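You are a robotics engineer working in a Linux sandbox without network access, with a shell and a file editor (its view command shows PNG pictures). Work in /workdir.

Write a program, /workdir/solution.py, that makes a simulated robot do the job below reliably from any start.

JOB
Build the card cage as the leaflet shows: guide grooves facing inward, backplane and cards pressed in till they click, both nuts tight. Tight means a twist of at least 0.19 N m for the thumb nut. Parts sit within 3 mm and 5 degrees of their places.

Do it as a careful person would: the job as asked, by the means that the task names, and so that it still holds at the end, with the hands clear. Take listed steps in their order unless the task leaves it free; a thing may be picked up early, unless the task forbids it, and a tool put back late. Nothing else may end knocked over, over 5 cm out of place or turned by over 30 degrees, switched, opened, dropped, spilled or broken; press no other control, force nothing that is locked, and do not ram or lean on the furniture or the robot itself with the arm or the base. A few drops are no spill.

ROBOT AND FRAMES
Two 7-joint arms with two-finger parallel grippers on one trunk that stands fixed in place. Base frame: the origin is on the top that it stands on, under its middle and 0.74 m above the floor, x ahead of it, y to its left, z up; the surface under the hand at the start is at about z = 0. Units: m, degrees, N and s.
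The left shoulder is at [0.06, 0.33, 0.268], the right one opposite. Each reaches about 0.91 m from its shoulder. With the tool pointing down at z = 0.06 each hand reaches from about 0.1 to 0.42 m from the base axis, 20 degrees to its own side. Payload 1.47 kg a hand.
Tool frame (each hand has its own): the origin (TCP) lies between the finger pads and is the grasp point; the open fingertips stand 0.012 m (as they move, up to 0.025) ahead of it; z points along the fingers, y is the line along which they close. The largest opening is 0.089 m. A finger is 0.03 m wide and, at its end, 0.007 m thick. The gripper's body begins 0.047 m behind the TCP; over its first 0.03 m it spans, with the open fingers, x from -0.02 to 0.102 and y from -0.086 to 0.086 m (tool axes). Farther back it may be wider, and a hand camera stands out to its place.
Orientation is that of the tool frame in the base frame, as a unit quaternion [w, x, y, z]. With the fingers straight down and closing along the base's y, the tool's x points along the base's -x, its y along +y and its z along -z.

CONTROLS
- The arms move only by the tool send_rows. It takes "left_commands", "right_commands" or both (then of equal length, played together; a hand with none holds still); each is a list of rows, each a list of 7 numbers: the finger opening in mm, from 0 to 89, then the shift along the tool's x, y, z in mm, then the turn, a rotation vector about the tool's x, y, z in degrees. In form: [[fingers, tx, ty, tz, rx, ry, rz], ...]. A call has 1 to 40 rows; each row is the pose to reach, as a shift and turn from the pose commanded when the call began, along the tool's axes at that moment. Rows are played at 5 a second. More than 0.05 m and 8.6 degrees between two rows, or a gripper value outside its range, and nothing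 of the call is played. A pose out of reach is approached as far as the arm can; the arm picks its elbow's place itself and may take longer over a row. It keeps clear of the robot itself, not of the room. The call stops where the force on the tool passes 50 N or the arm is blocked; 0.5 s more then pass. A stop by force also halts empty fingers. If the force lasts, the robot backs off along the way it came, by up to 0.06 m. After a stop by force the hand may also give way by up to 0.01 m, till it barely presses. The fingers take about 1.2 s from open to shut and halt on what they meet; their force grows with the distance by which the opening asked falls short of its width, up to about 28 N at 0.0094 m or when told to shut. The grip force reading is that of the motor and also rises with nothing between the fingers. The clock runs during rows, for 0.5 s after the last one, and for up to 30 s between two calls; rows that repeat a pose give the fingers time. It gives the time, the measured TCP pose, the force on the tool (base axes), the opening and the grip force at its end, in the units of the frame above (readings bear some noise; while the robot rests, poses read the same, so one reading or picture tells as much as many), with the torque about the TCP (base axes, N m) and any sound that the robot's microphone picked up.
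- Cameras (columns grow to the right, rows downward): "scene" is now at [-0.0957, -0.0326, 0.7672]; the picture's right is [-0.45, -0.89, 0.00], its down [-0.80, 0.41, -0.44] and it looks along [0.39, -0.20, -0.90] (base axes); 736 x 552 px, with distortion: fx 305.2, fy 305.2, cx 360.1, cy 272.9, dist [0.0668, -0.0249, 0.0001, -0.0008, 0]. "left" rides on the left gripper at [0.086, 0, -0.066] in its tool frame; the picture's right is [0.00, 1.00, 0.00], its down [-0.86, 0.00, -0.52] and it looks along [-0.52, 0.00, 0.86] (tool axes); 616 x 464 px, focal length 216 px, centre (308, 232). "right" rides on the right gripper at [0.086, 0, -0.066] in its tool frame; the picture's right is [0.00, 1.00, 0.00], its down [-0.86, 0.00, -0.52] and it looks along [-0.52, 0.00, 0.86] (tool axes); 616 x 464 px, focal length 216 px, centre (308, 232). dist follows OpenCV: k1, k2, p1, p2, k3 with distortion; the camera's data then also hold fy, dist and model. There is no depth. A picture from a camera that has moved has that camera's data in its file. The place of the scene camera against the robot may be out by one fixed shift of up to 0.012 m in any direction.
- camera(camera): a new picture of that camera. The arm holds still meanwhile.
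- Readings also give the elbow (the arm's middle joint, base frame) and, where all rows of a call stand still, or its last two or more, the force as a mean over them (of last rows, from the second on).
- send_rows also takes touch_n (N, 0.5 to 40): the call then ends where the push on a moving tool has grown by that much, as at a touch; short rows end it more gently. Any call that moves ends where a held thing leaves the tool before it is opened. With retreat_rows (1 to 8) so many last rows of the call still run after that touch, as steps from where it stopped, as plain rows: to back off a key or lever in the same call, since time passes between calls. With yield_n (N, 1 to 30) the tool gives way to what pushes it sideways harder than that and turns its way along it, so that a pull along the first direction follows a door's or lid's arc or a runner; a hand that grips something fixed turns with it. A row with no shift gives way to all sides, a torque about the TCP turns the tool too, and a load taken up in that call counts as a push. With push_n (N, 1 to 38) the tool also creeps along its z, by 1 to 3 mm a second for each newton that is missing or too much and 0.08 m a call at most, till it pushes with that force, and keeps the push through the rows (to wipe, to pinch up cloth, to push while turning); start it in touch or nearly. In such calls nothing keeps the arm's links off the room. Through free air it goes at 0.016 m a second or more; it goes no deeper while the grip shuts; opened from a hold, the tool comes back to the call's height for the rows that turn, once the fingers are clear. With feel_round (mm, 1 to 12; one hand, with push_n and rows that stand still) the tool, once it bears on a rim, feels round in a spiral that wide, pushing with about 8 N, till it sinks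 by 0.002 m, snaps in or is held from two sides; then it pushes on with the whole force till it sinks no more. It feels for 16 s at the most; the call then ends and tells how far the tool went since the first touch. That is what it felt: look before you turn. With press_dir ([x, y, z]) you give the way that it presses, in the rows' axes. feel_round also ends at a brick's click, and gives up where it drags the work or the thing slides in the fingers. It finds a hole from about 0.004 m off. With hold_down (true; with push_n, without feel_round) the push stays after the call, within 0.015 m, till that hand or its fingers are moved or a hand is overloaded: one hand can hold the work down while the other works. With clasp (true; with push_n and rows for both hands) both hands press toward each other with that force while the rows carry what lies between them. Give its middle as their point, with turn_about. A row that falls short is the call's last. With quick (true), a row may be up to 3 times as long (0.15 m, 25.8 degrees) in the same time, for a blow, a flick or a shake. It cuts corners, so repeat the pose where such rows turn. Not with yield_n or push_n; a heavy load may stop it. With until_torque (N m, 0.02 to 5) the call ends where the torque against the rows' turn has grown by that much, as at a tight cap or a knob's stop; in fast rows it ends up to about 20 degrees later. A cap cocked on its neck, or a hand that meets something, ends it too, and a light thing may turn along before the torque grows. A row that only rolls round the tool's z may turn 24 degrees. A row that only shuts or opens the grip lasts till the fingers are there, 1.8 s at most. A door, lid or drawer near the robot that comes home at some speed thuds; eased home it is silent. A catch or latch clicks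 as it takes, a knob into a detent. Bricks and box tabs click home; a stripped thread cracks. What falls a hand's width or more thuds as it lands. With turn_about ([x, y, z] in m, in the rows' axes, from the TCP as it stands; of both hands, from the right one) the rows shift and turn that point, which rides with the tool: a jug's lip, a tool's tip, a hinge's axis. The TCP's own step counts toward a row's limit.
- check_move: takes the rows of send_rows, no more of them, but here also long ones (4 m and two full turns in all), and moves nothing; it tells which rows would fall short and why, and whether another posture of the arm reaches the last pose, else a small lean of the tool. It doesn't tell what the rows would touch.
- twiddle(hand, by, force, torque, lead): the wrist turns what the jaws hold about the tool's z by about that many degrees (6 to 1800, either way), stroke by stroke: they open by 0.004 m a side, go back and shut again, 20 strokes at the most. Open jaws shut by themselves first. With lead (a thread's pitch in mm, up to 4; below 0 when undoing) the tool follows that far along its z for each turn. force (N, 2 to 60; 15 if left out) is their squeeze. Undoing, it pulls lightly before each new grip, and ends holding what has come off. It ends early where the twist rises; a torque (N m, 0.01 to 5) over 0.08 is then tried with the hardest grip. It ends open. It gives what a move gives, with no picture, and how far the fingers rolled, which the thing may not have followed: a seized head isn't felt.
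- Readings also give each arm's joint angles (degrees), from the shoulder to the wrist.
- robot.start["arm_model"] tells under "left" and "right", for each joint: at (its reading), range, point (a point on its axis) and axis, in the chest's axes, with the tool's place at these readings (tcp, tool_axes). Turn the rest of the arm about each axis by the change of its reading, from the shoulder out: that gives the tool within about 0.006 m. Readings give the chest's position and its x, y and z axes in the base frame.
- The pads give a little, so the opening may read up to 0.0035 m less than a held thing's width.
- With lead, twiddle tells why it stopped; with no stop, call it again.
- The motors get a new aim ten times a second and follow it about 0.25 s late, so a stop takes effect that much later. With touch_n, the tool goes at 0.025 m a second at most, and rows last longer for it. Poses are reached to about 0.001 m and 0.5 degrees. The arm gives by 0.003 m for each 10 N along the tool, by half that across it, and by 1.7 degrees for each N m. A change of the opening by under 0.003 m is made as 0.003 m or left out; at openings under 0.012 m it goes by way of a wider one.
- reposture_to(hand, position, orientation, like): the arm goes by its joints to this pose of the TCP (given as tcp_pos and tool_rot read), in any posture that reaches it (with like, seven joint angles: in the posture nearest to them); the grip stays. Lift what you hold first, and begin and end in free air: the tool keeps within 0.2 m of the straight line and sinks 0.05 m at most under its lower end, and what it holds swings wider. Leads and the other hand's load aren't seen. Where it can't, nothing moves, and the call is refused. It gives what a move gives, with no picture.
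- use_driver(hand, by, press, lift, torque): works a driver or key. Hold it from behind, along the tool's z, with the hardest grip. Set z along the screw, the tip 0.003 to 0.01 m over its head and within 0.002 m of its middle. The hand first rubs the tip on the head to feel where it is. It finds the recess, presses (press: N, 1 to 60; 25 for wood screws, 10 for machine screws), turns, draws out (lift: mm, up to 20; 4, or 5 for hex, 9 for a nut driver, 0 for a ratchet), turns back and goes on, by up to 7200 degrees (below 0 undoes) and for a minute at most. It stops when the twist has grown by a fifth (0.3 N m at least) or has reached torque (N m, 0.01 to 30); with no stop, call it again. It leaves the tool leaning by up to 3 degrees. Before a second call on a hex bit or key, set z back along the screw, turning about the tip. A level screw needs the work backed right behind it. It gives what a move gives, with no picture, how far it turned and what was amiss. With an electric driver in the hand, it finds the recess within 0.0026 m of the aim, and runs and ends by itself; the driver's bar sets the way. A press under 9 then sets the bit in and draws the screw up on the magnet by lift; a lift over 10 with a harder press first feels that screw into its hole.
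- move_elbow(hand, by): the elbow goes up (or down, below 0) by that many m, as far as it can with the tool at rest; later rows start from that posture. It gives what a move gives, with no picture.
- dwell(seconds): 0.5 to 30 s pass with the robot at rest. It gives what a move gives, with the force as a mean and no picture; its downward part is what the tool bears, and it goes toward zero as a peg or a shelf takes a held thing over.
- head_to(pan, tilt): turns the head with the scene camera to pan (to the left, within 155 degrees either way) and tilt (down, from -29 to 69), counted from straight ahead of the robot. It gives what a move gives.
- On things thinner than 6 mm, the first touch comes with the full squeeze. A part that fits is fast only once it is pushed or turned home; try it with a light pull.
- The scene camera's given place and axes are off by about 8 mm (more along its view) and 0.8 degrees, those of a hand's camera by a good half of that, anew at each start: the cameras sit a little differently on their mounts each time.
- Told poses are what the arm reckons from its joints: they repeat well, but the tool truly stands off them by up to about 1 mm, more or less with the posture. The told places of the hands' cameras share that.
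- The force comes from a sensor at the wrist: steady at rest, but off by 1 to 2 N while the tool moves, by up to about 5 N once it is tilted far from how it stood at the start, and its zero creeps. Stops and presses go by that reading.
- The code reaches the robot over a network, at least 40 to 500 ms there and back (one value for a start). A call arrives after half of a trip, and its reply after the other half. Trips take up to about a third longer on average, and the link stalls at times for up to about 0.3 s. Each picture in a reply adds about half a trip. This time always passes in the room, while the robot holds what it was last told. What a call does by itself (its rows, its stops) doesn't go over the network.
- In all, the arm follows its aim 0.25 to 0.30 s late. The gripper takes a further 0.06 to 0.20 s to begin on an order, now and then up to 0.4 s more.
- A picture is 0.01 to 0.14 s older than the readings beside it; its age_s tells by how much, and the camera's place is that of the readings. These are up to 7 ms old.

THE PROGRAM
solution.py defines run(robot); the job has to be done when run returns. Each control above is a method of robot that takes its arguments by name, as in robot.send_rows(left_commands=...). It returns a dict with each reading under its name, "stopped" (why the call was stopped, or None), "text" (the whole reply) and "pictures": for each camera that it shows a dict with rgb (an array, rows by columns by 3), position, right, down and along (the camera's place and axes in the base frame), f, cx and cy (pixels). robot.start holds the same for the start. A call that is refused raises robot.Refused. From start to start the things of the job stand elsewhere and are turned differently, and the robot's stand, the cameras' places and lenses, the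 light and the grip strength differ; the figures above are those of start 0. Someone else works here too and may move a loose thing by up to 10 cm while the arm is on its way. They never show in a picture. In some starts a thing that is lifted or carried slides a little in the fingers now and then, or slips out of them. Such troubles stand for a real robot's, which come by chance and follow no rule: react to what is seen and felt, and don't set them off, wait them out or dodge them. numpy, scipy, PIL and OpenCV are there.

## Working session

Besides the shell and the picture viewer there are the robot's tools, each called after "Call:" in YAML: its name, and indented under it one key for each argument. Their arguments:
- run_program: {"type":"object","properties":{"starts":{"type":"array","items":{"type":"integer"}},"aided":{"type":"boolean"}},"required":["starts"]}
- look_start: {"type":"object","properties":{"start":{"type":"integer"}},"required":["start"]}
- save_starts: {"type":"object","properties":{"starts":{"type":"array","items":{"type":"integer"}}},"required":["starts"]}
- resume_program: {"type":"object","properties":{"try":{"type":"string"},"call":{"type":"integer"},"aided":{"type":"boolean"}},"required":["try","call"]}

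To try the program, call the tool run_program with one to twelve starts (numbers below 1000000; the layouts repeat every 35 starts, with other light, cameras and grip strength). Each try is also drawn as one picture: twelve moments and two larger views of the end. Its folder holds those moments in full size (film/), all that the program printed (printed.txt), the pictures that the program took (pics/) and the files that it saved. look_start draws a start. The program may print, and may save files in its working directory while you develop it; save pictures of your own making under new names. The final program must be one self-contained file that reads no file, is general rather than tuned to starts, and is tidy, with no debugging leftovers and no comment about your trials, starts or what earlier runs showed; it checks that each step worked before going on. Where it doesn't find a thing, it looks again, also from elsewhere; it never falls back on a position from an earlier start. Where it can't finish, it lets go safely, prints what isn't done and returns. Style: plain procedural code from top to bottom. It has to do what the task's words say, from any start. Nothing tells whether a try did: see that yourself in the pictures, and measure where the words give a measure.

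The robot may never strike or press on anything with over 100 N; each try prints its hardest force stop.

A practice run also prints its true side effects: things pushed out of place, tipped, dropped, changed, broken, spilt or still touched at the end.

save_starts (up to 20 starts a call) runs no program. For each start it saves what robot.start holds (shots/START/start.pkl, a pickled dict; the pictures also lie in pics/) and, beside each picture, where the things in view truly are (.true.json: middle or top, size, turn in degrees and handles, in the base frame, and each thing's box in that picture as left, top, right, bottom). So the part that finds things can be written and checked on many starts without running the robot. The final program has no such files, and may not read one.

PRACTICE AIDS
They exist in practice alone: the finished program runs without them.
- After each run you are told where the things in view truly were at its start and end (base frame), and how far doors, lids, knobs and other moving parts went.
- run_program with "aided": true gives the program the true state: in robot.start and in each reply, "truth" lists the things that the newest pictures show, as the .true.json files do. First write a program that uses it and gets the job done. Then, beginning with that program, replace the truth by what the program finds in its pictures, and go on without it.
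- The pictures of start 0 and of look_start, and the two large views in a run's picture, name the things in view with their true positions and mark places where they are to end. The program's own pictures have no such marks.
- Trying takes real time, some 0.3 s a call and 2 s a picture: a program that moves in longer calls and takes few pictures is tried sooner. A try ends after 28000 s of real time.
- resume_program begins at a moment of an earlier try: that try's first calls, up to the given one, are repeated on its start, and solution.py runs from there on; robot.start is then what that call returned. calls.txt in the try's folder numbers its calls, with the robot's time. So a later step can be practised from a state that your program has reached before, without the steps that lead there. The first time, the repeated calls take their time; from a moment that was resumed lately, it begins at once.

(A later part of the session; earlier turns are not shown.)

```bash
cd /workdir && cat src/g_*.py src/h_*.py
```

```text
# ---------------------------------------------------------------- choosing grips and ways
# For each kind of part, where it can be held: the place of the fingertips (x, y, z), the heading of the hand,
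# the part's width there, and what speaks against that grip.

HOLDS = {'backplane': [(x, y, 3.6, 90, 12.2, 2 if abs(x) < 40 else 45) for x, (y, _) in zip(SLOTS, CONNECTORS)],
         'guide': [(0, 0, 67, 90, 14, 0), (0, 0, 67, 0, 12, 12)],
         'card': [(0, 0, 83.6, 90, 12.6, 0), (0, 0, 83.6, 0, 33.5, 25)],
         'bar': [(0, y, 3.5, 90, 16, abs(y) / 2) for y in (0, -40, 40, -82, 82)],
         'nut': [(0, 0, 3, 90, 24.8, 0)]}
LEANS = (0, -10, 10, -20, 20, -30, 30, -45, -55)
# For a part that lies on its side: the point (along the part, above the mat) for the edge of the fingertips.
LYING_HOLDS = {'guide': (70, 7), 'card': (85.5, 16.5), 'nut': (4, 12.5)}
CLEARANCE = 14.0
CRUISE = 150.0
BERTH = {'trunk': 4, 'leaflet': 10, 'sheet': 10}


def kind(name):
    return next(word for word in name.split() if word in HOLDS)


def load_of(hand):
    return next((name for name in things if things[name]['base'] == hand), None)


def obstacles(*ignored):
    """All that a hand must keep clear of."""
    parts = [blocks(pose(), box(0, 0, -50, 0, 4000, 4000)[None])]
    for name in things:
        if name not in ignored and 'column' not in name:
            frames, halves = solids([name])
            parts.append((frames, halves + BERTH.get(name, 0)))
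    return joined(parts)


def hand_blocks(gap, name=None, grip=None):
    """The gripper, with some room round all but its pads, and the part in that grip, in the tool frame."""
    frames, halves = blocks(pose(), gripper_boxes(gap))
    parts = [(frames, halves + np.array([5, 5, 3, 0, 2, 2, 0, 2, 2])[:, None])]
    return joined(parts + ([blocks(inv(grip), things[name]['shape']['boxes'])] if name else []))


def raised(T, hand_parts, floor=CRUISE):
    """The pose lifted till all of the hand and its load is above the floor."""
    frames = T @ hand_parts[0]
    lowest = (frames[:, 2, 3] - (abs(frames[:, 2, :3]) * hand_parts[1]).sum(1)).min()
    return moved(T, (0, 0, max(floor - lowest, 0)))


def meets_column(hand, T, parts):
    """Whether the hand's parts come too near a column; that of the other arm has its bulky joints on top."""
    frames, heights, wrist = T @ parts[0], np.arange(0, 340, 12.0), carry(T, (0, 0, -200))
    for side in HANDS:
        if np.linalg.norm(wrist[:2] - SHOULDER[side][:2]) < (130 if side == hand else 200):
            return True
        axis = np.c_[np.tile(SHOULDER[side][:2], (len(heights), 1)), heights]
        inside = np.einsum('nki,nij->nkj', axis - frames[:, None, :3, 3], frames[:, :3, :3])
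        distance = np.linalg.norm(np.maximum(abs(inside) - parts[1][:, None], 0), axis=2)
        if (distance < np.where((heights > 150) & (side != hand), 118, 72)).any():
            return True
    return False


def strain(hand, T, gap, room, name=None, grip=None):
    """How hard it is for the arm to come straight down to the pose; infinite where it can't."""
    gripper, loaded = hand_blocks(gap), hand_blocks(gap, name, grip)
    top, worst = raised(T, loaded), 0.0
    for share in (0, 1, 0.25, 0.5, 0.75):
        U = moved(T, share * (top[:3, 3] - T[:3, 3]))
        joints = posture(hand, U)
        if joints is None or meets_column(hand, U, gripper):
            return np.inf
        if overlap((U @ gripper[0], gripper[1]), room, 0.8 + 6 * (share == 1)):
            return np.inf
        distance = bearing(hand, U)[0]
        cramp = abs(joints[2]) / 3 + abs(joints[6]) / 30 + max(joints[3] - 172, 0) * abs(joints[4]) / 12
        worst = max(worst, cramp + max(270 - distance, distance - 560, 0) / 10)
    return worst


def is_lying(name):
    return things[name]['base'] == 'spot' and where(name)[2, 2] < 0.5


def grips_of(name):
    """The tool poses in the part's frame by which it can be held: (cost, pose, width), the easiest first."""
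    grips = []
    for x, y, z, heading, width, cost in HOLDS[kind(name)]:
        for lean in LEANS:
            for turn in (0, 180):
                G = downward(x, y, 0, heading + turn, lean) @ pose(np.clip(-0.3 * lean, -9, 9), 0, -fingertip(width))
                corners = carry(G, [(side * 15, 0, fingertip(width)) for side in (1, -1)])
                grips.append((cost + abs(lean), moved(G, (0, 0, z - corners[:, 2].min())), width))
    return sorted(grips, key=lambda grip: grip[0])


def lying_grips(name):
    """The same for a part that lies on its side: slanting from its top end, so that it can be turned upright."""
    T, (along, height), grips = where(name), LYING_HOLDS[kind(name)], []
    ground = pose(*T[:2, 3], 0, rz=np.degrees(np.arctan2(T[1, 2], T[0, 2])))
    width = next(width for *_, heading, width, _ in HOLDS[kind(name)] if abs((T @ pose(rz=heading))[2, 1]) < 0.5)
    for cost, heading, lean in ((0, 0, -60), (0, 0, -45), (15, 180, 30)):
        G = ground @ downward(along, 0, height, heading, lean)
        grips.append((cost, inv(T) @ G @ pose((1.5 - height + 15 * abs(G[2, 0])) / G[2, 0], 0, -fingertip(width)), width))
    return grips


def alike(name, T):
    """The poses in which the part lies just as at T."""
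    if T[2, 2] < 0.5:
        return [T] + [T @ pose(z=14, rx=180)] * (name in NUTS)
    return [T @ pose(rz=turn) for turn in range(0, 360, max(things[name]['symmetry'], 30))]


def plan(name, goals, lift=0.0):
    """The easiest way to bring the part to one of the goals; its cost is infinite if there is none.

    lift is how far above the goal the hand lets go. A grip that was tried before counts as harder.
    """
    room, best = obstacles(name), {'cost': np.inf}
    for number, (cost, grip, width) in enumerate(lying_grips(name) if is_lying(name) else grips_of(name)):
        if cost > best['cost']:
            break
        opening = width + CLEARANCE
        for hand in HANDS:
            take, T = min(((strain(hand, T @ grip, opening, room, name, grip), T) for T in alike(name, where(name))),
                          key=lambda choice: choice[0])
            for goal in goals if take < np.inf else []:
                give = strain(hand, moved(goal @ grip, (0, 0, lift)), opening, room, name, grip)
                total = cost + take + give + 6 * (hand in state['parked']) + 12 * things[name]['tried'].count((hand, number))
                if total < best['cost']:
                    best = dict(cost=total, hand=hand, start=T, goal=goal, grip=grip, width=width, number=number)
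    return best


def is_hemmed_in(name):
    """Whether a loose part can't be picked up any more once the cage is filled."""
    things['filling'] = {'shape': shape([], [box(0, 0, 0, 110, 150, 126)]), 'pose': np.eye(4), 'base': 'cage'}
    cost = plan(name, alike(name, where(name)))['cost']
    del things['filling']
    return cost == np.inf


def is_bare(T, boxes):
    """Whether the first look round showed nothing but mat under and about the boxes at this pose."""
    xs, ys, _ = np.linspace(boxes[:, 0].min(0) - 15, boxes[:, 1].max(0) + 15, 11).T
    i, j = np.rint((carry(T, [(x, y, 0) for x in xs for y in ys])[:, :2] - MAP_CORNER) / CELL).astype(int).T
    return state['mat'][j, i].min() > 0.45


def plan_relay(name, goals, lift):
    """A way to stand the part on a bare spot of the mat from which it can go on to the goals."""
    before, boxes = dict(things[name]), things[name]['shape']['boxes']
    room = solids(other for other in things if other != name)
    stops = [pose(x, y, 0, rz=turn) for x in range(130, 531, 30) for y in range(-540, 541, 30)
             for turn in range(0, min(things[name]['symmetry'], 180), 45)]
    stops = [T for T in stops if is_bare(T, boxes) and not overlap(blocks(T, boxes), room, 22)]
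    stops.sort(key=lambda T: max(bearing(hand, T)[0] for hand in HANDS) + np.linalg.norm(T[:2, 3] - (330, 0)))
    choices = []
    for T in stops[:30] + stops[30::len(stops) // 60 + 1]:
        first = plan(name, alike(name, T) + [T @ pose(rz=180)], 8 * (name in NUTS and is_lying(name)))
        if first['cost'] < np.inf:
            put(name, first['goal'])
            second = np.inf if is_hemmed_in(name) else plan(name, goals, lift)['cost']
            choices.append({**first, 'cost': first['cost'] + second + 30, 'relay': True})
            things[name].update(before)
        if sum(choice['cost'] < np.inf for choice in choices) == 3:
            break
    return min(choices + [{'cost': np.inf}], key=lambda choice: choice['cost'])


def plan_shift():
    """How to slide the chassis so far off the arms' columns that a hand can turn the nuts: hand, grip and shift.

    Returns None if there is no need or no way.
    """
    def leeway(T):
        return min(bearing(hand, T @ pose(*stud))[0] for hand in HANDS for stud in STUDS)

    T, others = where('cage'), solids(name for name in things if name not in family('cage'))
    grips = [downward(x, y, 17 + fingertip(18), turn) for x in SLOTS[1:3] for y in (-52, 52) for turn in (0, 180)]
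    for length in range(3, 43, 3) if leeway(T) < 150 else ():
        shifts = [carry(pose(rz=direction), (length, 0, 0)) for direction in range(0, 360, 15)]
        choices = [(strain(hand, T @ grip, 32, obstacles()) + strain(hand, moved(T, shift) @ grip, 32, obstacles('cage'))
                    + 6 * (hand in state['parked']) - grip[1, 3] / 10, hand, grip, shift)
                   for shift in shifts if leeway(moved(T, shift)) > 156 and np.linalg.norm(T[:3, 3] + shift - state['home']) < 43
                   if not overlap(blocks(moved(T, shift), things['cage']['shape']['boxes']), others, 6)
                   for hand in HANDS for grip in grips]
        if any(choice[0] < np.inf for choice in choices):
            return min(choices, key=lambda choice: choice[0])[1:]
    return None


def seats(name):
    """The poses in the cage's frame at which a part may end."""
    if name == 'backplane':
        return [pose(z=14)]
    if name == 'bar':
        return [pose(0, 30, 103, rz=turn) for turn in (90, -90)]
    if name in CARDS:
        return [pose(SLOTS[CARDS.index(name)], 0, 21)]
    if name in NUTS:
        return alike(name, pose(*STUDS[NUTS.index(name)], 115))
    count = sum(things[guide]['base'] == 'cage' for guide in GUIDES if guide != name)
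    return [pose(rz=180 * (count // 4)) @ pose(SLOTS[count % 4], 52, 9)]


# ---------------------------------------------------------------- moving the arms
# Whatever goes amiss raises a RuntimeError, upon which the step is tried anew.

SIDE = {'left': 1, 'right': -1}
HIGH = 330.0


def reading(hand):
    T = np.eye(4)
    T[:3, :3] = Rotation.from_quat(np.roll(state['reply'][hand + '_tool_rot'], -1)).as_matrix()
    T[:3, 3] = np.array(state['reply'][hand + '_tcp_pos']) * 1000
    return T


def sensed(hand, what):
    return np.array(state['reply'][f'{hand}_{what}'], float)


def gap_of(hand):
    return 1000 * float(sensed(hand, 'finger_gap'))


def aim_of(hand):
    return state['aim'][hand]


def note_reply(reply):
    state['reply'] = reply
    state['clicks'] += 'snap' in reply['text']
    for hand in HANDS:
        state['tool'][hand] = reading(hand)


def use(control, **arguments):
    """Uses a control that moves the robot; returns why it was stopped, or ''."""
    try:
        note_reply(getattr(state['robot'], control)(**arguments))
    except state['robot'].Refused as refusal:
        raise RuntimeError(f'{control} was refused: {refusal}')
    return state['reply']['stopped'] or ''


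def look(hand):
    """A picture from the hand's camera, whose told place is freed of its mean offset from the arm's readings."""
    view = make_view(hand, state['robot'].camera(camera=hand)['pictures'][hand], gap_of(hand))
    state['offsets'][hand].append(reading(hand)[:3, 3] - view['tool'][:3, 3])
    for key in ('camera', 'tool'):
        view[key] = moved(view[key], np.mean(state['offsets'][hand][-12:], 0))
    state['tool'][hand] = view['tool']
    return view


def move(hand, *way, gap=None, rests=0, turn=8.0, touch=None):
    """Takes the tool along straight lines through these poses; tells whether a touch (N) stopped it."""
    state['gap'][hand] = state['gap'][hand] if gap is None else gap
    start = state['aim'][hand]
    path = [start]
    for T in way:
        corner, change = path[-1], twist(inv(path[-1]) @ T)
        count = int(max(np.linalg.norm(change[:3]) / 45, np.linalg.norm(change[3:]) / turn)) + 1
        path += [corner @ pose(*change * (k + 1) / count) for k in range(count)]
    rows = [[float(state['gap'][hand]), *twist(inv(start) @ T).tolist()] for T in path[len(way) > 0:] + path[-1:] * rests]
    stop = use('send_rows', **{hand + '_commands': rows}, **({'touch_n': touch} if touch else {}))
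    short = 'out of reach' in state['reply']['text']
    state['aim'][hand] = reading(hand) if stop or short else path[-1]
    if short or (stop and not (touch and 'the force on the tool' in stop)):
        raise RuntimeError(stop or f'the {hand} arm does not reach')
    return bool(stop)


def swing(hand, T):
    """Takes the tool to the pose by the arm's joints, with the elbow raised first if it finds no way."""
    joints = posture(hand, T)
    if joints is None:
        raise RuntimeError(f'the {hand} arm does not reach')
    order = dict(hand=hand, position=(T[:3, 3] / 1000).tolist(), like=joints.tolist(),
                 orientation=np.roll(Rotation.from_matrix(T[:3, :3]).as_quat(), 1).tolist())
    try:
        stop = use('reposture_to', **order)
    except RuntimeError:
        move(hand, moved(aim_of(hand), (0, 0, 20)))
        stop = use('move_elbow', hand=hand, by=0.2) or use('reposture_to', **order)
    state['aim'][hand] = reading(hand) if stop else T
    if stop:
        raise RuntimeError(stop)


def loaded_hand(hand):
    name = load_of(hand)
    return hand_blocks(gap_of(hand), name, name and inv(things[name]['pose']))


def rise(hand, gap=None):
    """Lifts the hand straight up, gently at first, to where it can travel."""
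    start = aim_of(hand)
    height = raised(start, loaded_hand(hand))[2, 3] - start[2, 3]
    if height > 1 or gap is not None:
        move(hand, *[moved(start, (0, 0, z)) for z in (4, 12, 26) if z < height], moved(start, (0, 0, height)), gap=gap)


def clashes(hand, way, limit):
    """At how many places the hand would come too near something on this way; counts no further than the limit."""
    parts, room, joints, count = loaded_hand(hand), obstacles(load_of(hand)), sensed(hand, 'joint angles'), 0
    for T in way:
        start, joints = joints, posture(hand, T)
        if joints is None:
            return np.inf
        for share in np.linspace(0, 1, 3 + int(abs(joints - start).max() / 3))[1:-1]:
            U = tool_at(hand, start + share * (joints - start))
            count += overlap((U @ parts[0], parts[1]), room, 5) or meets_column(hand, U, parts)
            if count >= limit:
                return count
    return count


def travel(hand, T):
    """Brings the hand through free air to the pose: directly, or else by a way round."""
    start, chance = aim_of(hand), np.random.default_rng(0)
    if np.linalg.norm(twist(inv(start) @ T)) < 15:
        move(hand, T, rests=1)
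        return
    ends = [bearing(hand, U)[1] for U in (start, T)]
    low, high = (230, min(ends) - 25, 260, -160), (480, max(ends) + 25, 420, 160)
    ways = [[T]] + [[moved(U, (0, 0, z)) for U in (start, T)] + [T] for z in (40, 90)]
    ways += [[upright(hand, *chance.uniform(low, high)) for _ in range(1 + k // 60)] + [T] for k in range(160)]
    fewest, best = np.inf, [T]
    for way in ways:
        count = clashes(hand, way, fewest)
        if count < fewest:
            fewest, best = count, way
        if count == 0:
            break
    _log('   way round', len(best), fewest) if len(best) > 1 or fewest else 0
    for U in best:
        swing(hand, U)


def park(hand):
    """Draws the arm in and puts it away on its own side."""
    travel(hand, upright(hand, 210, bearing(hand, aim_of(hand))[1], HIGH))
    swing(hand, upright(hand, 210, 105 * SIDE[hand], HIGH))
    swing(hand, upright(hand, 380, 105 * SIDE[hand], HIGH))
    state['parked'].add(hand)


def go(hand, T):
    """Brings the hand to the pose, with the other arm out of its way."""
    for other in HANDS:
        if other != hand and other not in state['parked']:
            park(other)
    if hand in state['parked']:
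        swing(hand, upright(hand, 210, 105 * SIDE[hand], HIGH))
        swing(hand, upright(hand, 210, bearing(hand, T)[1], HIGH))
        state['parked'].remove(hand)
    travel(hand, T)
```

```bash
cd /workdir && cat src/i_*.py src/j_*.py
```

```text
# ---------------------------------------------------------------- keeping track of things

def is_known(name):
    return where(name)[2, 3] > NOWHERE[2, 3] / 2


def is_near(A, B, shift, turn):
    change = twist(inv(A) @ B)
    return np.linalg.norm(change[:3]) < shift and np.linalg.norm(change[3:]) < turn


def name_cards(views):
    """Tells the cards in the rack apart by the colours of their handles."""
    corner = where('rack')[:2, 3] - 25 * CELL
    maps = colour_maps(views, [(colour, 99) for colour in COLOURS], corner, (51, 51), joined([]))
    handles = carry(where('rack'), [(x, y, 0) for x in RACK_SLOTS for y in (-10, 0, 10)])
    i, j = np.rint((handles[:, :2] - corner) / CELL).astype(int).T
    for name, slot in zip(CARDS, linear_sum_assignment(-maps[:, j, i].reshape(4, 4, 3).sum(2))[1]):
        things[name]['pose'] = pose(RACK_SLOTS[slot], 0, 4)


def look_round(hand, distance, direction, rolls):
    views = []
    for roll in rolls:
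        go(hand, upright(hand, distance, direction, HIGH, roll))
        views.append(look(hand))
    return views


def look_over(T, rolls=(-120, 0, 120)):
    """Pictures from above a place, with the hand that is nearest to it."""
    hand = min(HANDS, key=lambda side: bearing(side, T)[0] + 100 * (side in state['parked']))
    distance, direction = bearing(hand, T)
    return look_round(hand, np.clip(distance, 250, 520), direction, rolls)


def lookouts():
    """The places from above which all of the bench can be seen."""
    places = [where(name) for name in ('rack', 'holder', 'cage') if is_known(name)]
    return places + [upright(hand, 300, direction, 0) for hand in HANDS for direction in (0, -70 * SIDE[hand])]


def seek(names, views=()):
    """Looks down from above where the things were, and then elsewhere, till they are found."""
    views = list(views)
    places = [where(name) for name in names if is_known(name)]
    for name in names:
        put(name, NOWHERE)
    for T in places + lookouts():
        views += look_over(T)
        if all([is_known(name) or find(name, views[-9:]) for name in names]):
            return views
    raise RuntimeError('not found: ' + ', '.join(name for name in names if not is_known(name)))


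def survey():
    """Looks round with each hand, learns how its camera sits, and finds all the things."""
    list_things()
    views, state['mount'] = {}, {hand: np.eye(4) for hand in HANDS}
    for hand in HANDS[::-1]:
        views[hand] = look_round(hand, 300, -37 * SIDE[hand], range(-150, 151, 60))
        calibrate(views[hand], [])
    both = views['left'] + views['right']
    found = [name for name in ('rack', 'holder', 'cage', 'backplane') if find(name, both, least=0.3)]
    for hand in HANDS:
        calibrate(views[hand], found)
    for name in found:
        put(name, NOWHERE)
    missing = [name for name in ('rack', 'holder', 'cage', 'backplane', 'leaflet', 'bar', *NUTS) if not find(name, both)]
    _log('survey: missing', missing, 'mounts', [twist(state['mount'][hand]) for hand in HANDS])
    missing = [name for name in missing if name != 'leaflet']
    both = seek(missing, both) if missing else both
    name_cards(both)
    state['home'] = where('cage')[:3, 3]
    state['mat'] = colour_maps(both, [('mat', 1)], MAP_CORNER, MAP_SIZE, solids(things))[0]


def refit(name, view, shift):
    """Corrects the place of a thing that stands on the bench, known to about that shift; returns the match."""
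    T = where(name)
    put(name, pose(*T[:2, 3], 0, rz=yaw_of(T)))
    match = fit([(name, view)], {name: (shift, shift, 0.8, 0, 0, 0.4 * shift)}, search=shift > 2)
    _log('   refit', name, round(match, 2), twist(inv(T) @ where(name)), _error(name))
    if match < 0.5:
        put(name, T)
    return match


def refit_rider(name, view, spreads):
    """Corrects the pose of a part against the thing in which it stands; returns the match."""
    T = where(name)
    match = fit([(name, view)], {name: spreads}, search=max(spreads) > 2)
    _log('   rider', name, round(match, 2), twist(inv(T) @ where(name)), _error(name))
    return match


def support(views, T, samples):
    """How strongly the pictures show an edge at each sample."""
    traces = [trace(view, T, samples, 3) for view in views]
    return np.mean([(weight * np.exp(-0.5 * (offset / 1.2) ** 2)).max(1) for weight, offset, _, _ in traces], 0)


def refit_slide(name, views, pivot, guesses):
    """Tries whether the part has slid upright and tipped about the pivot's x, by about these (mm, degrees).

    Only a change that the pictures clearly bear out is taken.
    """
    start = best = where(name)
    base, samples = things[name]['base'], visible_edges(name, views[0])
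    slope = trace(views[0], start, samples, 1)[2]
    for slide, tip in guesses:
        things['pivot'] = {'shape': shape([], []), 'pose': pivot, 'base': None}
        put(name, start, 'pivot')
        fit([('pivot', view) for view in views], {'pivot': (0.1, 0.3, slide, tip + 0.05, 0.05, 0.05)})
        telling = abs(slope @ twist(inv(best) @ where(name))) > 2
        gain = (support(views, where(name), samples) - support(views, best, samples))[telling].sum() / (telling.sum() + 8)
        risen = base in HANDS and where('pivot')[2, 3] > pivot[2, 3] + 1
        if gain > (0.22 if tip else 0.17) + 0.15 * risen:
            best = where(name)
            _log('   SLID', name, round(gain, 2), telling.sum(), twist(inv(pivot) @ where('pivot'))[1:4], _error(name))
    put(name, best, base)
    del things['pivot']


def refit_load(hand, view, earlier=()):
    """Looks whether the part has slid down or tipped between the pads since it was gripped.

    Earlier pictures, which show it against another background, help to tell its edges from others.
    """
    name, T = load_of(hand), where(hand)
    views = [view] + [{**other, 'camera': view['camera'], 'tool': view['tool']} for other in earlier]
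    pads = pose(*carry(T, (0, 0, fingertip(gap_of(hand)) - 8)), rz=np.degrees(np.arctan2(T[1, 1], T[0, 1])))
    things[name]['pose'] = things[name]['gripped']
    refit_slide(name, views, pads, ((3, 0), (8, 0), (3, 3), (8, 8)))
    _log('   load', _error(name))


def is_in_place(name, view):
    """Looks whether a loose thing still lies where it was; if it does not, finds where it has gone."""
    T, match = where(name), refit(name, view, 4)
    if match < 0.55 or name == 'bar':
        if not find(name, [view], T[:2, 3], (130, 130), least=max(match, 0.5)) and match < 0.5:
            rise(view['hand'])
            seek([name])
            return False
    step = things[name]['symmetry']
    put(name, where(name) @ pose(rz=step * round(wrap(yaw_of(T) - yaw_of(where(name))) / step)))
    return is_near(T, where(name), 10, 6)


def rests(name):
    """How a part may come to rest on a spot of the mat: the spots of colour, and the poses that show them."""
    ways = [(things[name]['shape']['colours'], [pose(rz=turn) for turn in range(0, 360, 30 if name in GUIDES else 360)])]
    if name in GUIDES:
        ways.append(([spots('white', 10, range(-36, 37, 12), (-2, 2)), surround(116, 44)],
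                     [pose(z=7 - (turn % 180 > 0), rz=end) @ pose(-44, ry=90) @ pose(rz=turn)
                      for end in (0, 180) for turn in range(0, 360, 90)]))
    if name in NUTS:
        ways.append(([spots('yellow', 17, (-3, 3), (-5, 5)), surround(50, 56)],
                     [pose(z=12.5, rz=turn) @ pose(-7, ry=90) @ pose(rz=90) for turn in range(0, 180, 15)]))
    if name in CARDS:
        ways = [([spots('covered', 8, (-33, 24), (-44, -34, 34, 44)), spots('vivid', 16, (40, 44), (-10, 0, 10)),
                  spots('mat', 8, (-48, 44), (-48, -40, 40, 48)), surround(124, 130)],
                 [pose(z=z, ry=tilt) @ pose(z=-48.5, rz=turn) for z, tilt in ((8.7, 88), (6.2, 83)) for turn in (0, 180)])]
    return ways


def fit_rest(name, views, T, poses):
    """Leaves the part on the spot near T, in that of the poses which the views bear out best; returns the match."""
    results = []
    for rest in poses:
        put('spot', T)
        things[name].update(base='spot', pose=rest)
        pairs = [('spot', view) for view in clearest('spot', views, 4)]
        fit(pairs, {'spot': (5, 5, 0, 0, 0, 5)})
        results.append((fit(pairs, {'spot': (1, 1, 0.7, 0.3, 0.3, 1)}), where('spot'), rest))
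    _log('   rest', name, np.array([result[0] for result in results]), twist(T)[[0, 1, 5]])
    match, things['spot']['pose'], things[name]['pose'] = max(results, key=lambda result: result[0])
    return match


def top_of(name):
    return carry(where(name), things[name]['shape']['boxes'].reshape(-1, 3))[:, 2].max()


def look_closely(name):
    """Pictures of a part on its spot from as low as a hand gets, from up to four sides."""
    room, poses = obstacles(name), {hand: [] for hand in HANDS}
    for hand in HANDS:
        for heading in range(0, 360, 90):
            heights = [where('spot') @ pose(rz=heading) @ downward(-30, 0, top_of(name) + z, 0) for z in (35, 70, 110, 150)]
            poses[hand] += [T for T in heights if strain(hand, T, 70, room) < np.inf][:1]
    hand, views = max(HANDS, key=lambda side: len(poses[side]) - 0.5 * (side in state['parked'])), []
    for T in poses[hand]:
        go(hand, raised(T, hand_blocks(70)))
        move(hand, T, gap=70, rests=2)
        views.append(look(hand))
        rise(hand)
    return views


def search(name, near):
    """Looks for a fallen part near a place and then all over the bench, and finds out how it rests."""
    views = []
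    for place, reach in [(near, 160)] + [(T, 400) for T in [near] + lookouts()]:
        put(name, NOWHERE)
        views += look_over(place, (-120, 0, 120) if reach < 400 else (-60, 60, 150))
        finds = []
        for things['spot']['shape']['colours'], poses in rests(name):
            for colour_match, T in likely_places('spot', views[-6:], place[:2, 3], (reach, reach)):
                match = fit_rest(name, views[-6:], T, poses[:3])
                finds += [(colour_match + match, where('spot'), things[name]['pose'], poses)] * (match > 0.4)
        if finds:
            _, T, rest, poses = max(finds, key=lambda one: one[0])
            put('spot', T)
            things[name].update(base='spot', pose=rest)
            if fit_rest(name, look_closely(name) or views[-3:], T, poses) > 0.55:
                _log('FOUND', name, twist(where(name)), _error(name))
                return
    put(name, NOWHERE)
    raise RuntimeError(f'the {name} is not found')


def locate(name, places, near):
    """Finds a part that has got away: at one of the places (base, pose), or else on the mat."""
    for base, T in places:
        put(name, NOWHERE)
        views = look_over(where(base) @ T)
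        for view in views:
            refit(base, view, 3)
        results = []
        for spreads in ((1, 1, 1, 1, 1, 1), (2, 3, 4, 3, 2, 2), (3, 5, 10, 6, 3, 3)):
            things[name].update(base=base, pose=T)
            results.append((fit([(name, view) for view in views], {name: spreads}), things[name]['pose']))
            _log('   locate', name, base, round(results[-1][0], 2), twist(inv(T) @ things[name]['pose']), _error(name))
        match, things[name]['pose'] = max(results, key=lambda result: result[0] + 0.05 * (result is results[0]))
        if match > 0.5:
            return
    search(name, near)


# ---------------------------------------------------------------- the steps of the job
# For each kind of part: its height; how far above its seat it meets the cage; below which height it is caught
# and may be pushed on; how far above the seat it is let down to; and below which height it counts as in.

FITS = {'backplane': (15, 14.5, 10, -1, 4), 'guide': (88, 19.5, 20, -2.5, 8), 'card': (97, 67, 63.5, -1, 9),
        'bar': (12, 25, 21.5, 13.5, 17.5), 'nut': (14, 13, 16, 3, 10)}
NUDGES = ((0, 0), (0, 0), (0, 1), (0, -1), (1, 0), (-1, 0), (1.3, 1.3), (-1.3, -1.3), (1.3, -1.3), (-1.3, 1.3))


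def has_hold(hand):
    return -3.5 < gap_of(hand) - state['way']['width'] < 2.5


def check_hold(hand):
    if not has_hold(hand):
        raise RuntimeError(f'the {hand} hand has no proper hold')


def tool_for(hand, T):
    """The pose of the tool that brings its load to this pose."""
    return T @ inv(things[load_of(hand)]['pose'])


def choose_way(name):
    """Plans how to bring the part to its seat: directly or, if it lies badly, to a better spot first."""
    goals, lift = [where('cage') @ T for T in seats(name)], max(FITS[kind(name)][3], 0)
    way = plan(name, goals, lift)
    if way['cost'] > 80 and not things[name]['base']:
        way = min(way, plan_relay(name, goals, lift), key=lambda choice: choice['cost'])
    if way['cost'] == np.inf:
        raise RuntimeError(f'no hand can bring the {name} to its seat')
    _log('PLAN', name, way['hand'], round(way['cost']), twist(way['grip']), bearing(way['hand'], way['start']), bearing(way['hand'], way['goal']), way.get('relay', ''))
    state['way'] = {**way, 'seat': inv(where('cage')) @ way['goal']}
    put(name, way['start'], things[name]['base'])
    return way['hand'], way['grip'], way['width']


def fetch(name):
    """Comes down on the part from above, grips it and lifts it."""
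    base = things[name]['base']
    for _ in range(4):
        hand, grip, width = choose_way(name)
        go(hand, raised(where(name) @ grip, hand_blocks(width + CLEARANCE)))
        if base or is_in_place(name, look(hand)):
            break
    things[name]['tried'].append((hand, state['way']['number']))
    hover = FITS[kind(name)][0] + 12 - carry(grip, [(x, 0, fingertip(width)) for x in (-15, 15)])[:, 2].min()
    move(hand, raised(where(name) @ grip, hand_blocks(width + CLEARANCE)), gap=width + CLEARANCE)
    if move(hand, moved(where(name) @ grip, (0, 0, hover)), rests=1):
        raise RuntimeError(f'the fingers met something at the {name}')
    view = look(hand)
    if refit(base or name, view, 3) < 0.5 or (base and refit_rider(name, view, (0.5, 0.5, 0.3, 0.3, 0.3, 0.5)) < 0.4):
        raise RuntimeError(f'the {name} is not where it was')
    T = where(name) @ grip
    if move(hand, moved(T, (0, 0, hover - 4)), T, rests=1, touch=5):
        if where(hand)[2, 3] > T[2, 3] + 2:
            raise RuntimeError(f'the fingers met something at the {name}')
        move(hand, moved(aim_of(hand), (0, 0, 1.2)))
    x, _, z, _, tip, _ = twist(inv(where(hand)) @ T)
    move(hand, gap=0)
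    check_hold(hand)
    gripped = pose(x, 0, z, 0, tip, 0) @ inv(grip)
    things[name].update(base=hand, pose=gripped, gripped=gripped, origin=(base, things[name]['pose']))
    rise(hand)
    check_hold(hand)


def let_go(hand, base, T):
    """Opens the fingers and draws them up from the part, which then stands at this pose on the base."""
    move(hand, gap=state['way']['width'] + CLEARANCE)
    things[load_of(hand)].update(base=base, pose=T)
    move(hand, moved(aim_of(hand), (0, 0, 6)), moved(aim_of(hand), (0, 0, 34)), rests=1)


def set_down(hand, base, T):
    """Lowers the load to this pose on the base, outside the cage."""
    go(hand, raised(tool_for(hand, where(base) @ T), loaded_hand(hand)))
    check_hold(hand)
    refit_load(hand, look(hand))
    goal = tool_for(hand, where(base) @ T)
    move(hand, raised(goal, loaded_hand(hand), 100 if base else 30))
    move(hand, moved(goal, (0, 0, -1)), touch=8)
    let_go(hand, base, T)
    rise(hand)


def way_in(hand, name, goal):
    """The tool's poses by which its load goes in; a card goes one corner first, leaning as suits the arm."""
    _, entry, _, depth, _ = FITS[kind(name)]
    if kind(name) != 'card':
        return [tool_for(hand, goal @ pose(z=z)) for z in (entry + 5, depth)]
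    steps = ((-1.6, 5, 5), (-1.6, -3, 5), (0.9, -3, 5), (0.9, -4, 2.5), (0.9, -6, 0), (0, -10, 0), (0, depth - entry, 0))
    ways = [[tool_for(hand, goal @ pose(0, side * (50 + y), entry + 9 + z, -side * tilt) @ pose(0, -50 * side, -9))
             for y, z, tilt in steps] for side in (1, -1)]
    return min(ways, key=lambda way: strain(hand, way[1], 13, obstacles(name)))


def let_in(hand, name, seat, high_view):
    """Lines the part up over its seat and lets it down, trying a little to the sides where it catches."""
    _, entry, caught, depth, inside = FITS[kind(name)]
    for nudge in NUDGES:
        move(hand, tool_for(hand, where('cage') @ seat @ pose(z=entry + 11)), rests=2)
        view = look(hand)
        if refit('cage', view, 1.5) < 0.45 and refit('cage', view, 5) < 0.5:
            raise RuntimeError('the cage is not where it was')
        check_hold(hand)
        refit_load(hand, view, [high_view])
        state['tare'] = sensed(hand, 'wrist_force')
        goal = where('cage') @ seat @ pose(*nudge)
        move(hand, *way_in(hand, name, goal), touch=3.5)
        for push in (6, 9):
            height = (inv(goal) @ where(name))[2, 3]
            if depth + 5 < height < caught:
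                _log('   push on', name, twist(inv(goal) @ where(name)))
                move(hand, moved(aim_of(hand), (0, 0, depth - height)), touch=push)
        _log('   let in', name, nudge, twist(inv(goal) @ where(name)))
        if (inv(goal) @ where(name))[2, 3] < inside:
            return
        move(hand, moved(aim_of(hand), (0, 0, 4)), *[tool_for(hand, goal @ pose(z=entry + z)) for z in (11, 50)], rests=1)
        high_view = look(hand)
    raise RuntimeError(f'the {name} does not go in')


def press(hand, name):
    """Pushes the part down ever harder, giving way sideways, till it clicks."""
    start = aim_of(hand)
    for push in (10, 18, 24, 29, 34, 38, 42):
        if state['clicks'] == 0:
            x, y, z = sensed(hand, 'wrist_force') - state['tare']
            move(hand, moved(aim_of(hand), (0.15 * x, 0.15 * y, (z - push) / 2.7)), rests=2)
            _log('   press', push, twist(inv(where('cage') @ state['way']['seat']) @ where(name)))
    move(hand, moved(start, where(hand)[:3, 3] - start[:3, 3]))
    if state['clicks'] == 0:
        raise RuntimeError(f'the {name} does not click')


def is_seated(name, view):
    """Whether the picture shows the part at its pose in the cage, and no higher."""
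    T = things[name]['pose']
    refit('cage', view, 1.5)
    refit_slide(name, [view], where(name), ((3, 0), (8, 0)))
    match = refit_rider(name, view, (1, 1, 1, 0.7, 0.7, 0.7))
    found, things[name]['pose'] = things[name]['pose'], T
    return match > 0.33 and is_near(T, found, 3.5, 4)


def place(hand, name):
    """Carries the load to the cage and puts it into its seat."""
    seat = state['way']['seat']
    for _ in range(4):
        go(hand, raised(tool_for(hand, where('cage') @ seat), loaded_hand(hand)))
        check_hold(hand)
        view = look(hand)
        if is_in_place('cage', view):
            break
    refit_load(hand, view)
    move(hand, raised(tool_for(hand, where('cage') @ seat), loaded_hand(hand)))
    state['clicks'] = 0
    let_in(hand, name, seat, view)
    if kind(name) in ('backplane', 'card'):
        press(hand, name)
    let_go(hand, 'cage', seat @ pose(z=6.5 * (name in NUTS)))
    things[name]['seated'] = is_seated(name, look(hand)) or state['clicks'] > 0
    recolour_cage()
    rise(hand)
    if not things[name]['seated']:
        raise RuntimeError(f'the {name} is not seen in its seat')


def make_room():
    """Drags the empty chassis a little, lifting it by a socket, if a stud stands too near an arm's column."""
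    for _ in range(4):
        if (way := plan_shift()) is None:
            return
        hand, grip, shift = way
        _log('SHIFT', hand, twist(grip), shift)
        go(hand, raised(where('cage') @ grip, hand_blocks(32)))
        if not is_in_place('cage', look(hand)):
            continue
        move(hand, moved(where('cage') @ grip, (0, 0, 120)), gap=32, rests=2)
        if refit('cage', look(hand), 3) > 0.5:
            T = where('cage') @ grip
            if not move(hand, moved(T, (0, 0, 20)), T, touch=5):
                move(hand, gap=0)
                drag = [moved(T, share * (shift + 6 * unit(shift)) + (0, 0, 6)) for share in np.linspace(0, 1, 22)]
                move(hand, moved(T, (0, 0, 3)), drag[0], *drag, moved(T, shift + 3 * unit(shift) + (0, 0, 1)), rests=2)
                put('cage', moved(where('cage'), 0.9 * shift))
                move(hand, gap=32)
        rise(hand)
        is_in_place('cage', look(hand))


def plan_twist(name):
    """The hand and pose from which the nut can be turned through a whole stroke."""
    room, (x, y, z) = obstacles(name), where(name)[:3, 3]
    choices = []
    for hand in HANDS:
        for roll in range(-160, 11, 10):
            T = downward(x, y, z + 3 + fingertip(25), bearing(hand, where(name))[1] + 180 - roll)
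            cost = max(strain(hand, T @ pose(rz=turn), 39, room) for turn in range(0, 151, 30))
            choices.append((cost + 10 * (hand in state['parked']), hand, T))
    return min(choices, key=lambda choice: choice[0])


def tighten(name):
    """Turns the nut down till the twist rises."""
    cost, hand, T = plan_twist(name)
    _log('TWIST', name, hand, cost, bearing(hand, T))
    if cost == np.inf:
        raise RuntimeError(f'no hand can turn the {name}')
    grip = inv(where(name)) @ T
    go(hand, raised(T, hand_blocks(39)))
    move(hand, moved(T, (0, 0, 30)), gap=39, rests=2)
    if refit('cage', look(hand), 3) < 0.5:
        raise RuntimeError('the cage is not where it was')
    T = where(name) @ grip
    if move(hand, moved(T, (0, 0, 24)), T, touch=5):
        raise RuntimeError(f'the fingers met something at the {name}')
    for _ in range(4):
        start = sensed(hand, 'joint angles')[6]
        stop = use('twiddle', hand=hand, by=1800, lead=1.0, torque=0.28)
        state['aim'][hand] = reading(hand)
        things[name]['pose'][2, 3] += (where(hand) @ inv(grip))[2, 3] - where(name)[2, 3]
        _log('   nut height', things[name]['pose'][2, 3])
        if stop:
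            break
        back = (start - sensed(hand, 'joint angles')[6]) * MIRROR[hand][6]
        move(hand, aim_of(hand) @ pose(rz=back / 2), aim_of(hand) @ pose(rz=back), gap=39, turn=20)
        move(hand, where(name) @ grip)
    move(hand, gap=39)
    rise(hand)
    view = look(hand)
    refit('cage', view, 3)
    refit_rider(name, view, (0.3, 0.3, 2.5, 0, 0, 0))
    if 'torque' not in stop or things[name]['pose'][2, 3] > seats(name)[0][2, 3] + 2.5:
        raise RuntimeError(f'the {name} is not down and tight')


def recover(name, failures):
    """Frees the working hand after a step has gone amiss, and finds out where the part is."""
    hand = next(hand for hand in HANDS if hand not in state['parked'])
    move(hand, rests=4)
    if load_of(hand) and has_hold(hand):
        rise(hand)
        if failures % 2 == 0:
            set_down(hand, *things[name]['origin'])
        return
    places = [(things[name]['base'], things[name]['pose'])]
    if load_of(hand) or not is_known(name):
        _log('LOST', name, twist(where(name)))
        places = [things[name]['origin'], ('cage', state['way']['seat'] @ pose(z=6.5 * (name in NUTS)))]
        put(name, NOWHERE)
    move(hand, gap=min(max(gap_of(hand) + 8, 26), 89))
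    rise(hand)
    if not things[name]['seated']:
        locate(name, [place for place in places if place[0]])


def install(name):
    """Does the step of the leaflet for this part, anew where it goes amiss; tells whether it got done."""
    for failures in range(7):
        try:
            if failures:
                recover(name, failures)
            while not things[name]['seated']:
                if things[name]['base'] not in HANDS:
                    if name == 'backplane':
                        make_room()
                    fetch(name)
                if 'relay' in state['way']:
                    set_down(things[name]['base'], None, state['way']['goal'])
                else:
                    place(things[name]['base'], name)
            if name in NUTS:
                tighten(name)
            return True
        except RuntimeError as trouble:
            print(f'{name}: {trouble}')
            _log('TROUBLE', name, trouble)
    return False


def begin(robot):
    """Raises the hands and finds the things; tells whether all are found."""
    state.update(robot=robot, clicks=0, parked=set(), tool={}, offsets={hand: [] for hand in HANDS})
    note_reply(robot.start)
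    state.update(aim={hand: reading(hand) for hand in HANDS}, gap={hand: 89 for hand in HANDS})
    for _ in range(3):
        try:
            for hand in HANDS:
                move(hand, moved(aim_of(hand), (0, 0, max(HIGH - aim_of(hand)[2, 3], 0))))
            survey()
            return True
        except RuntimeError as trouble:
            print(f'looking round: {trouble}')
            _log('TROUBLE survey', trouble)
    return False


def clear_hand(hand):
    """Puts back what the hand still holds, or else lays it down where it is, and takes the hand up."""
    if load_of(hand) and has_hold(hand):
        try:
            set_down(hand, *things[load_of(hand)]['origin'])
        except RuntimeError:
            move(hand, moved(aim_of(hand), (0, 0, -aim_of(hand)[2, 3])), touch=5)
    move(hand, gap=min(max(gap_of(hand) + 8, 26), 89))
    rise(hand)
    move(hand, moved(aim_of(hand), (0, 0, np.clip(HIGH - aim_of(hand)[2, 3], 0, 100))))


def run(robot):
    to_do = ['backplane', *GUIDES, *CARDS, 'bar', *NUTS]
    if begin(robot):
        _skip(to_do)
        while to_do:
            _snap(to_do[0])
            if not install(to_do[0]):
                break
            to_do.pop(0)
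    for hand in set(HANDS) - state['parked']:
        try:
            clear_hand(hand)
        except RuntimeError as trouble:
            print(f'{hand} hand: {trouble}')
    print('not done: ' + ', '.join(to_do) if to_do else 'the cage is built')
```

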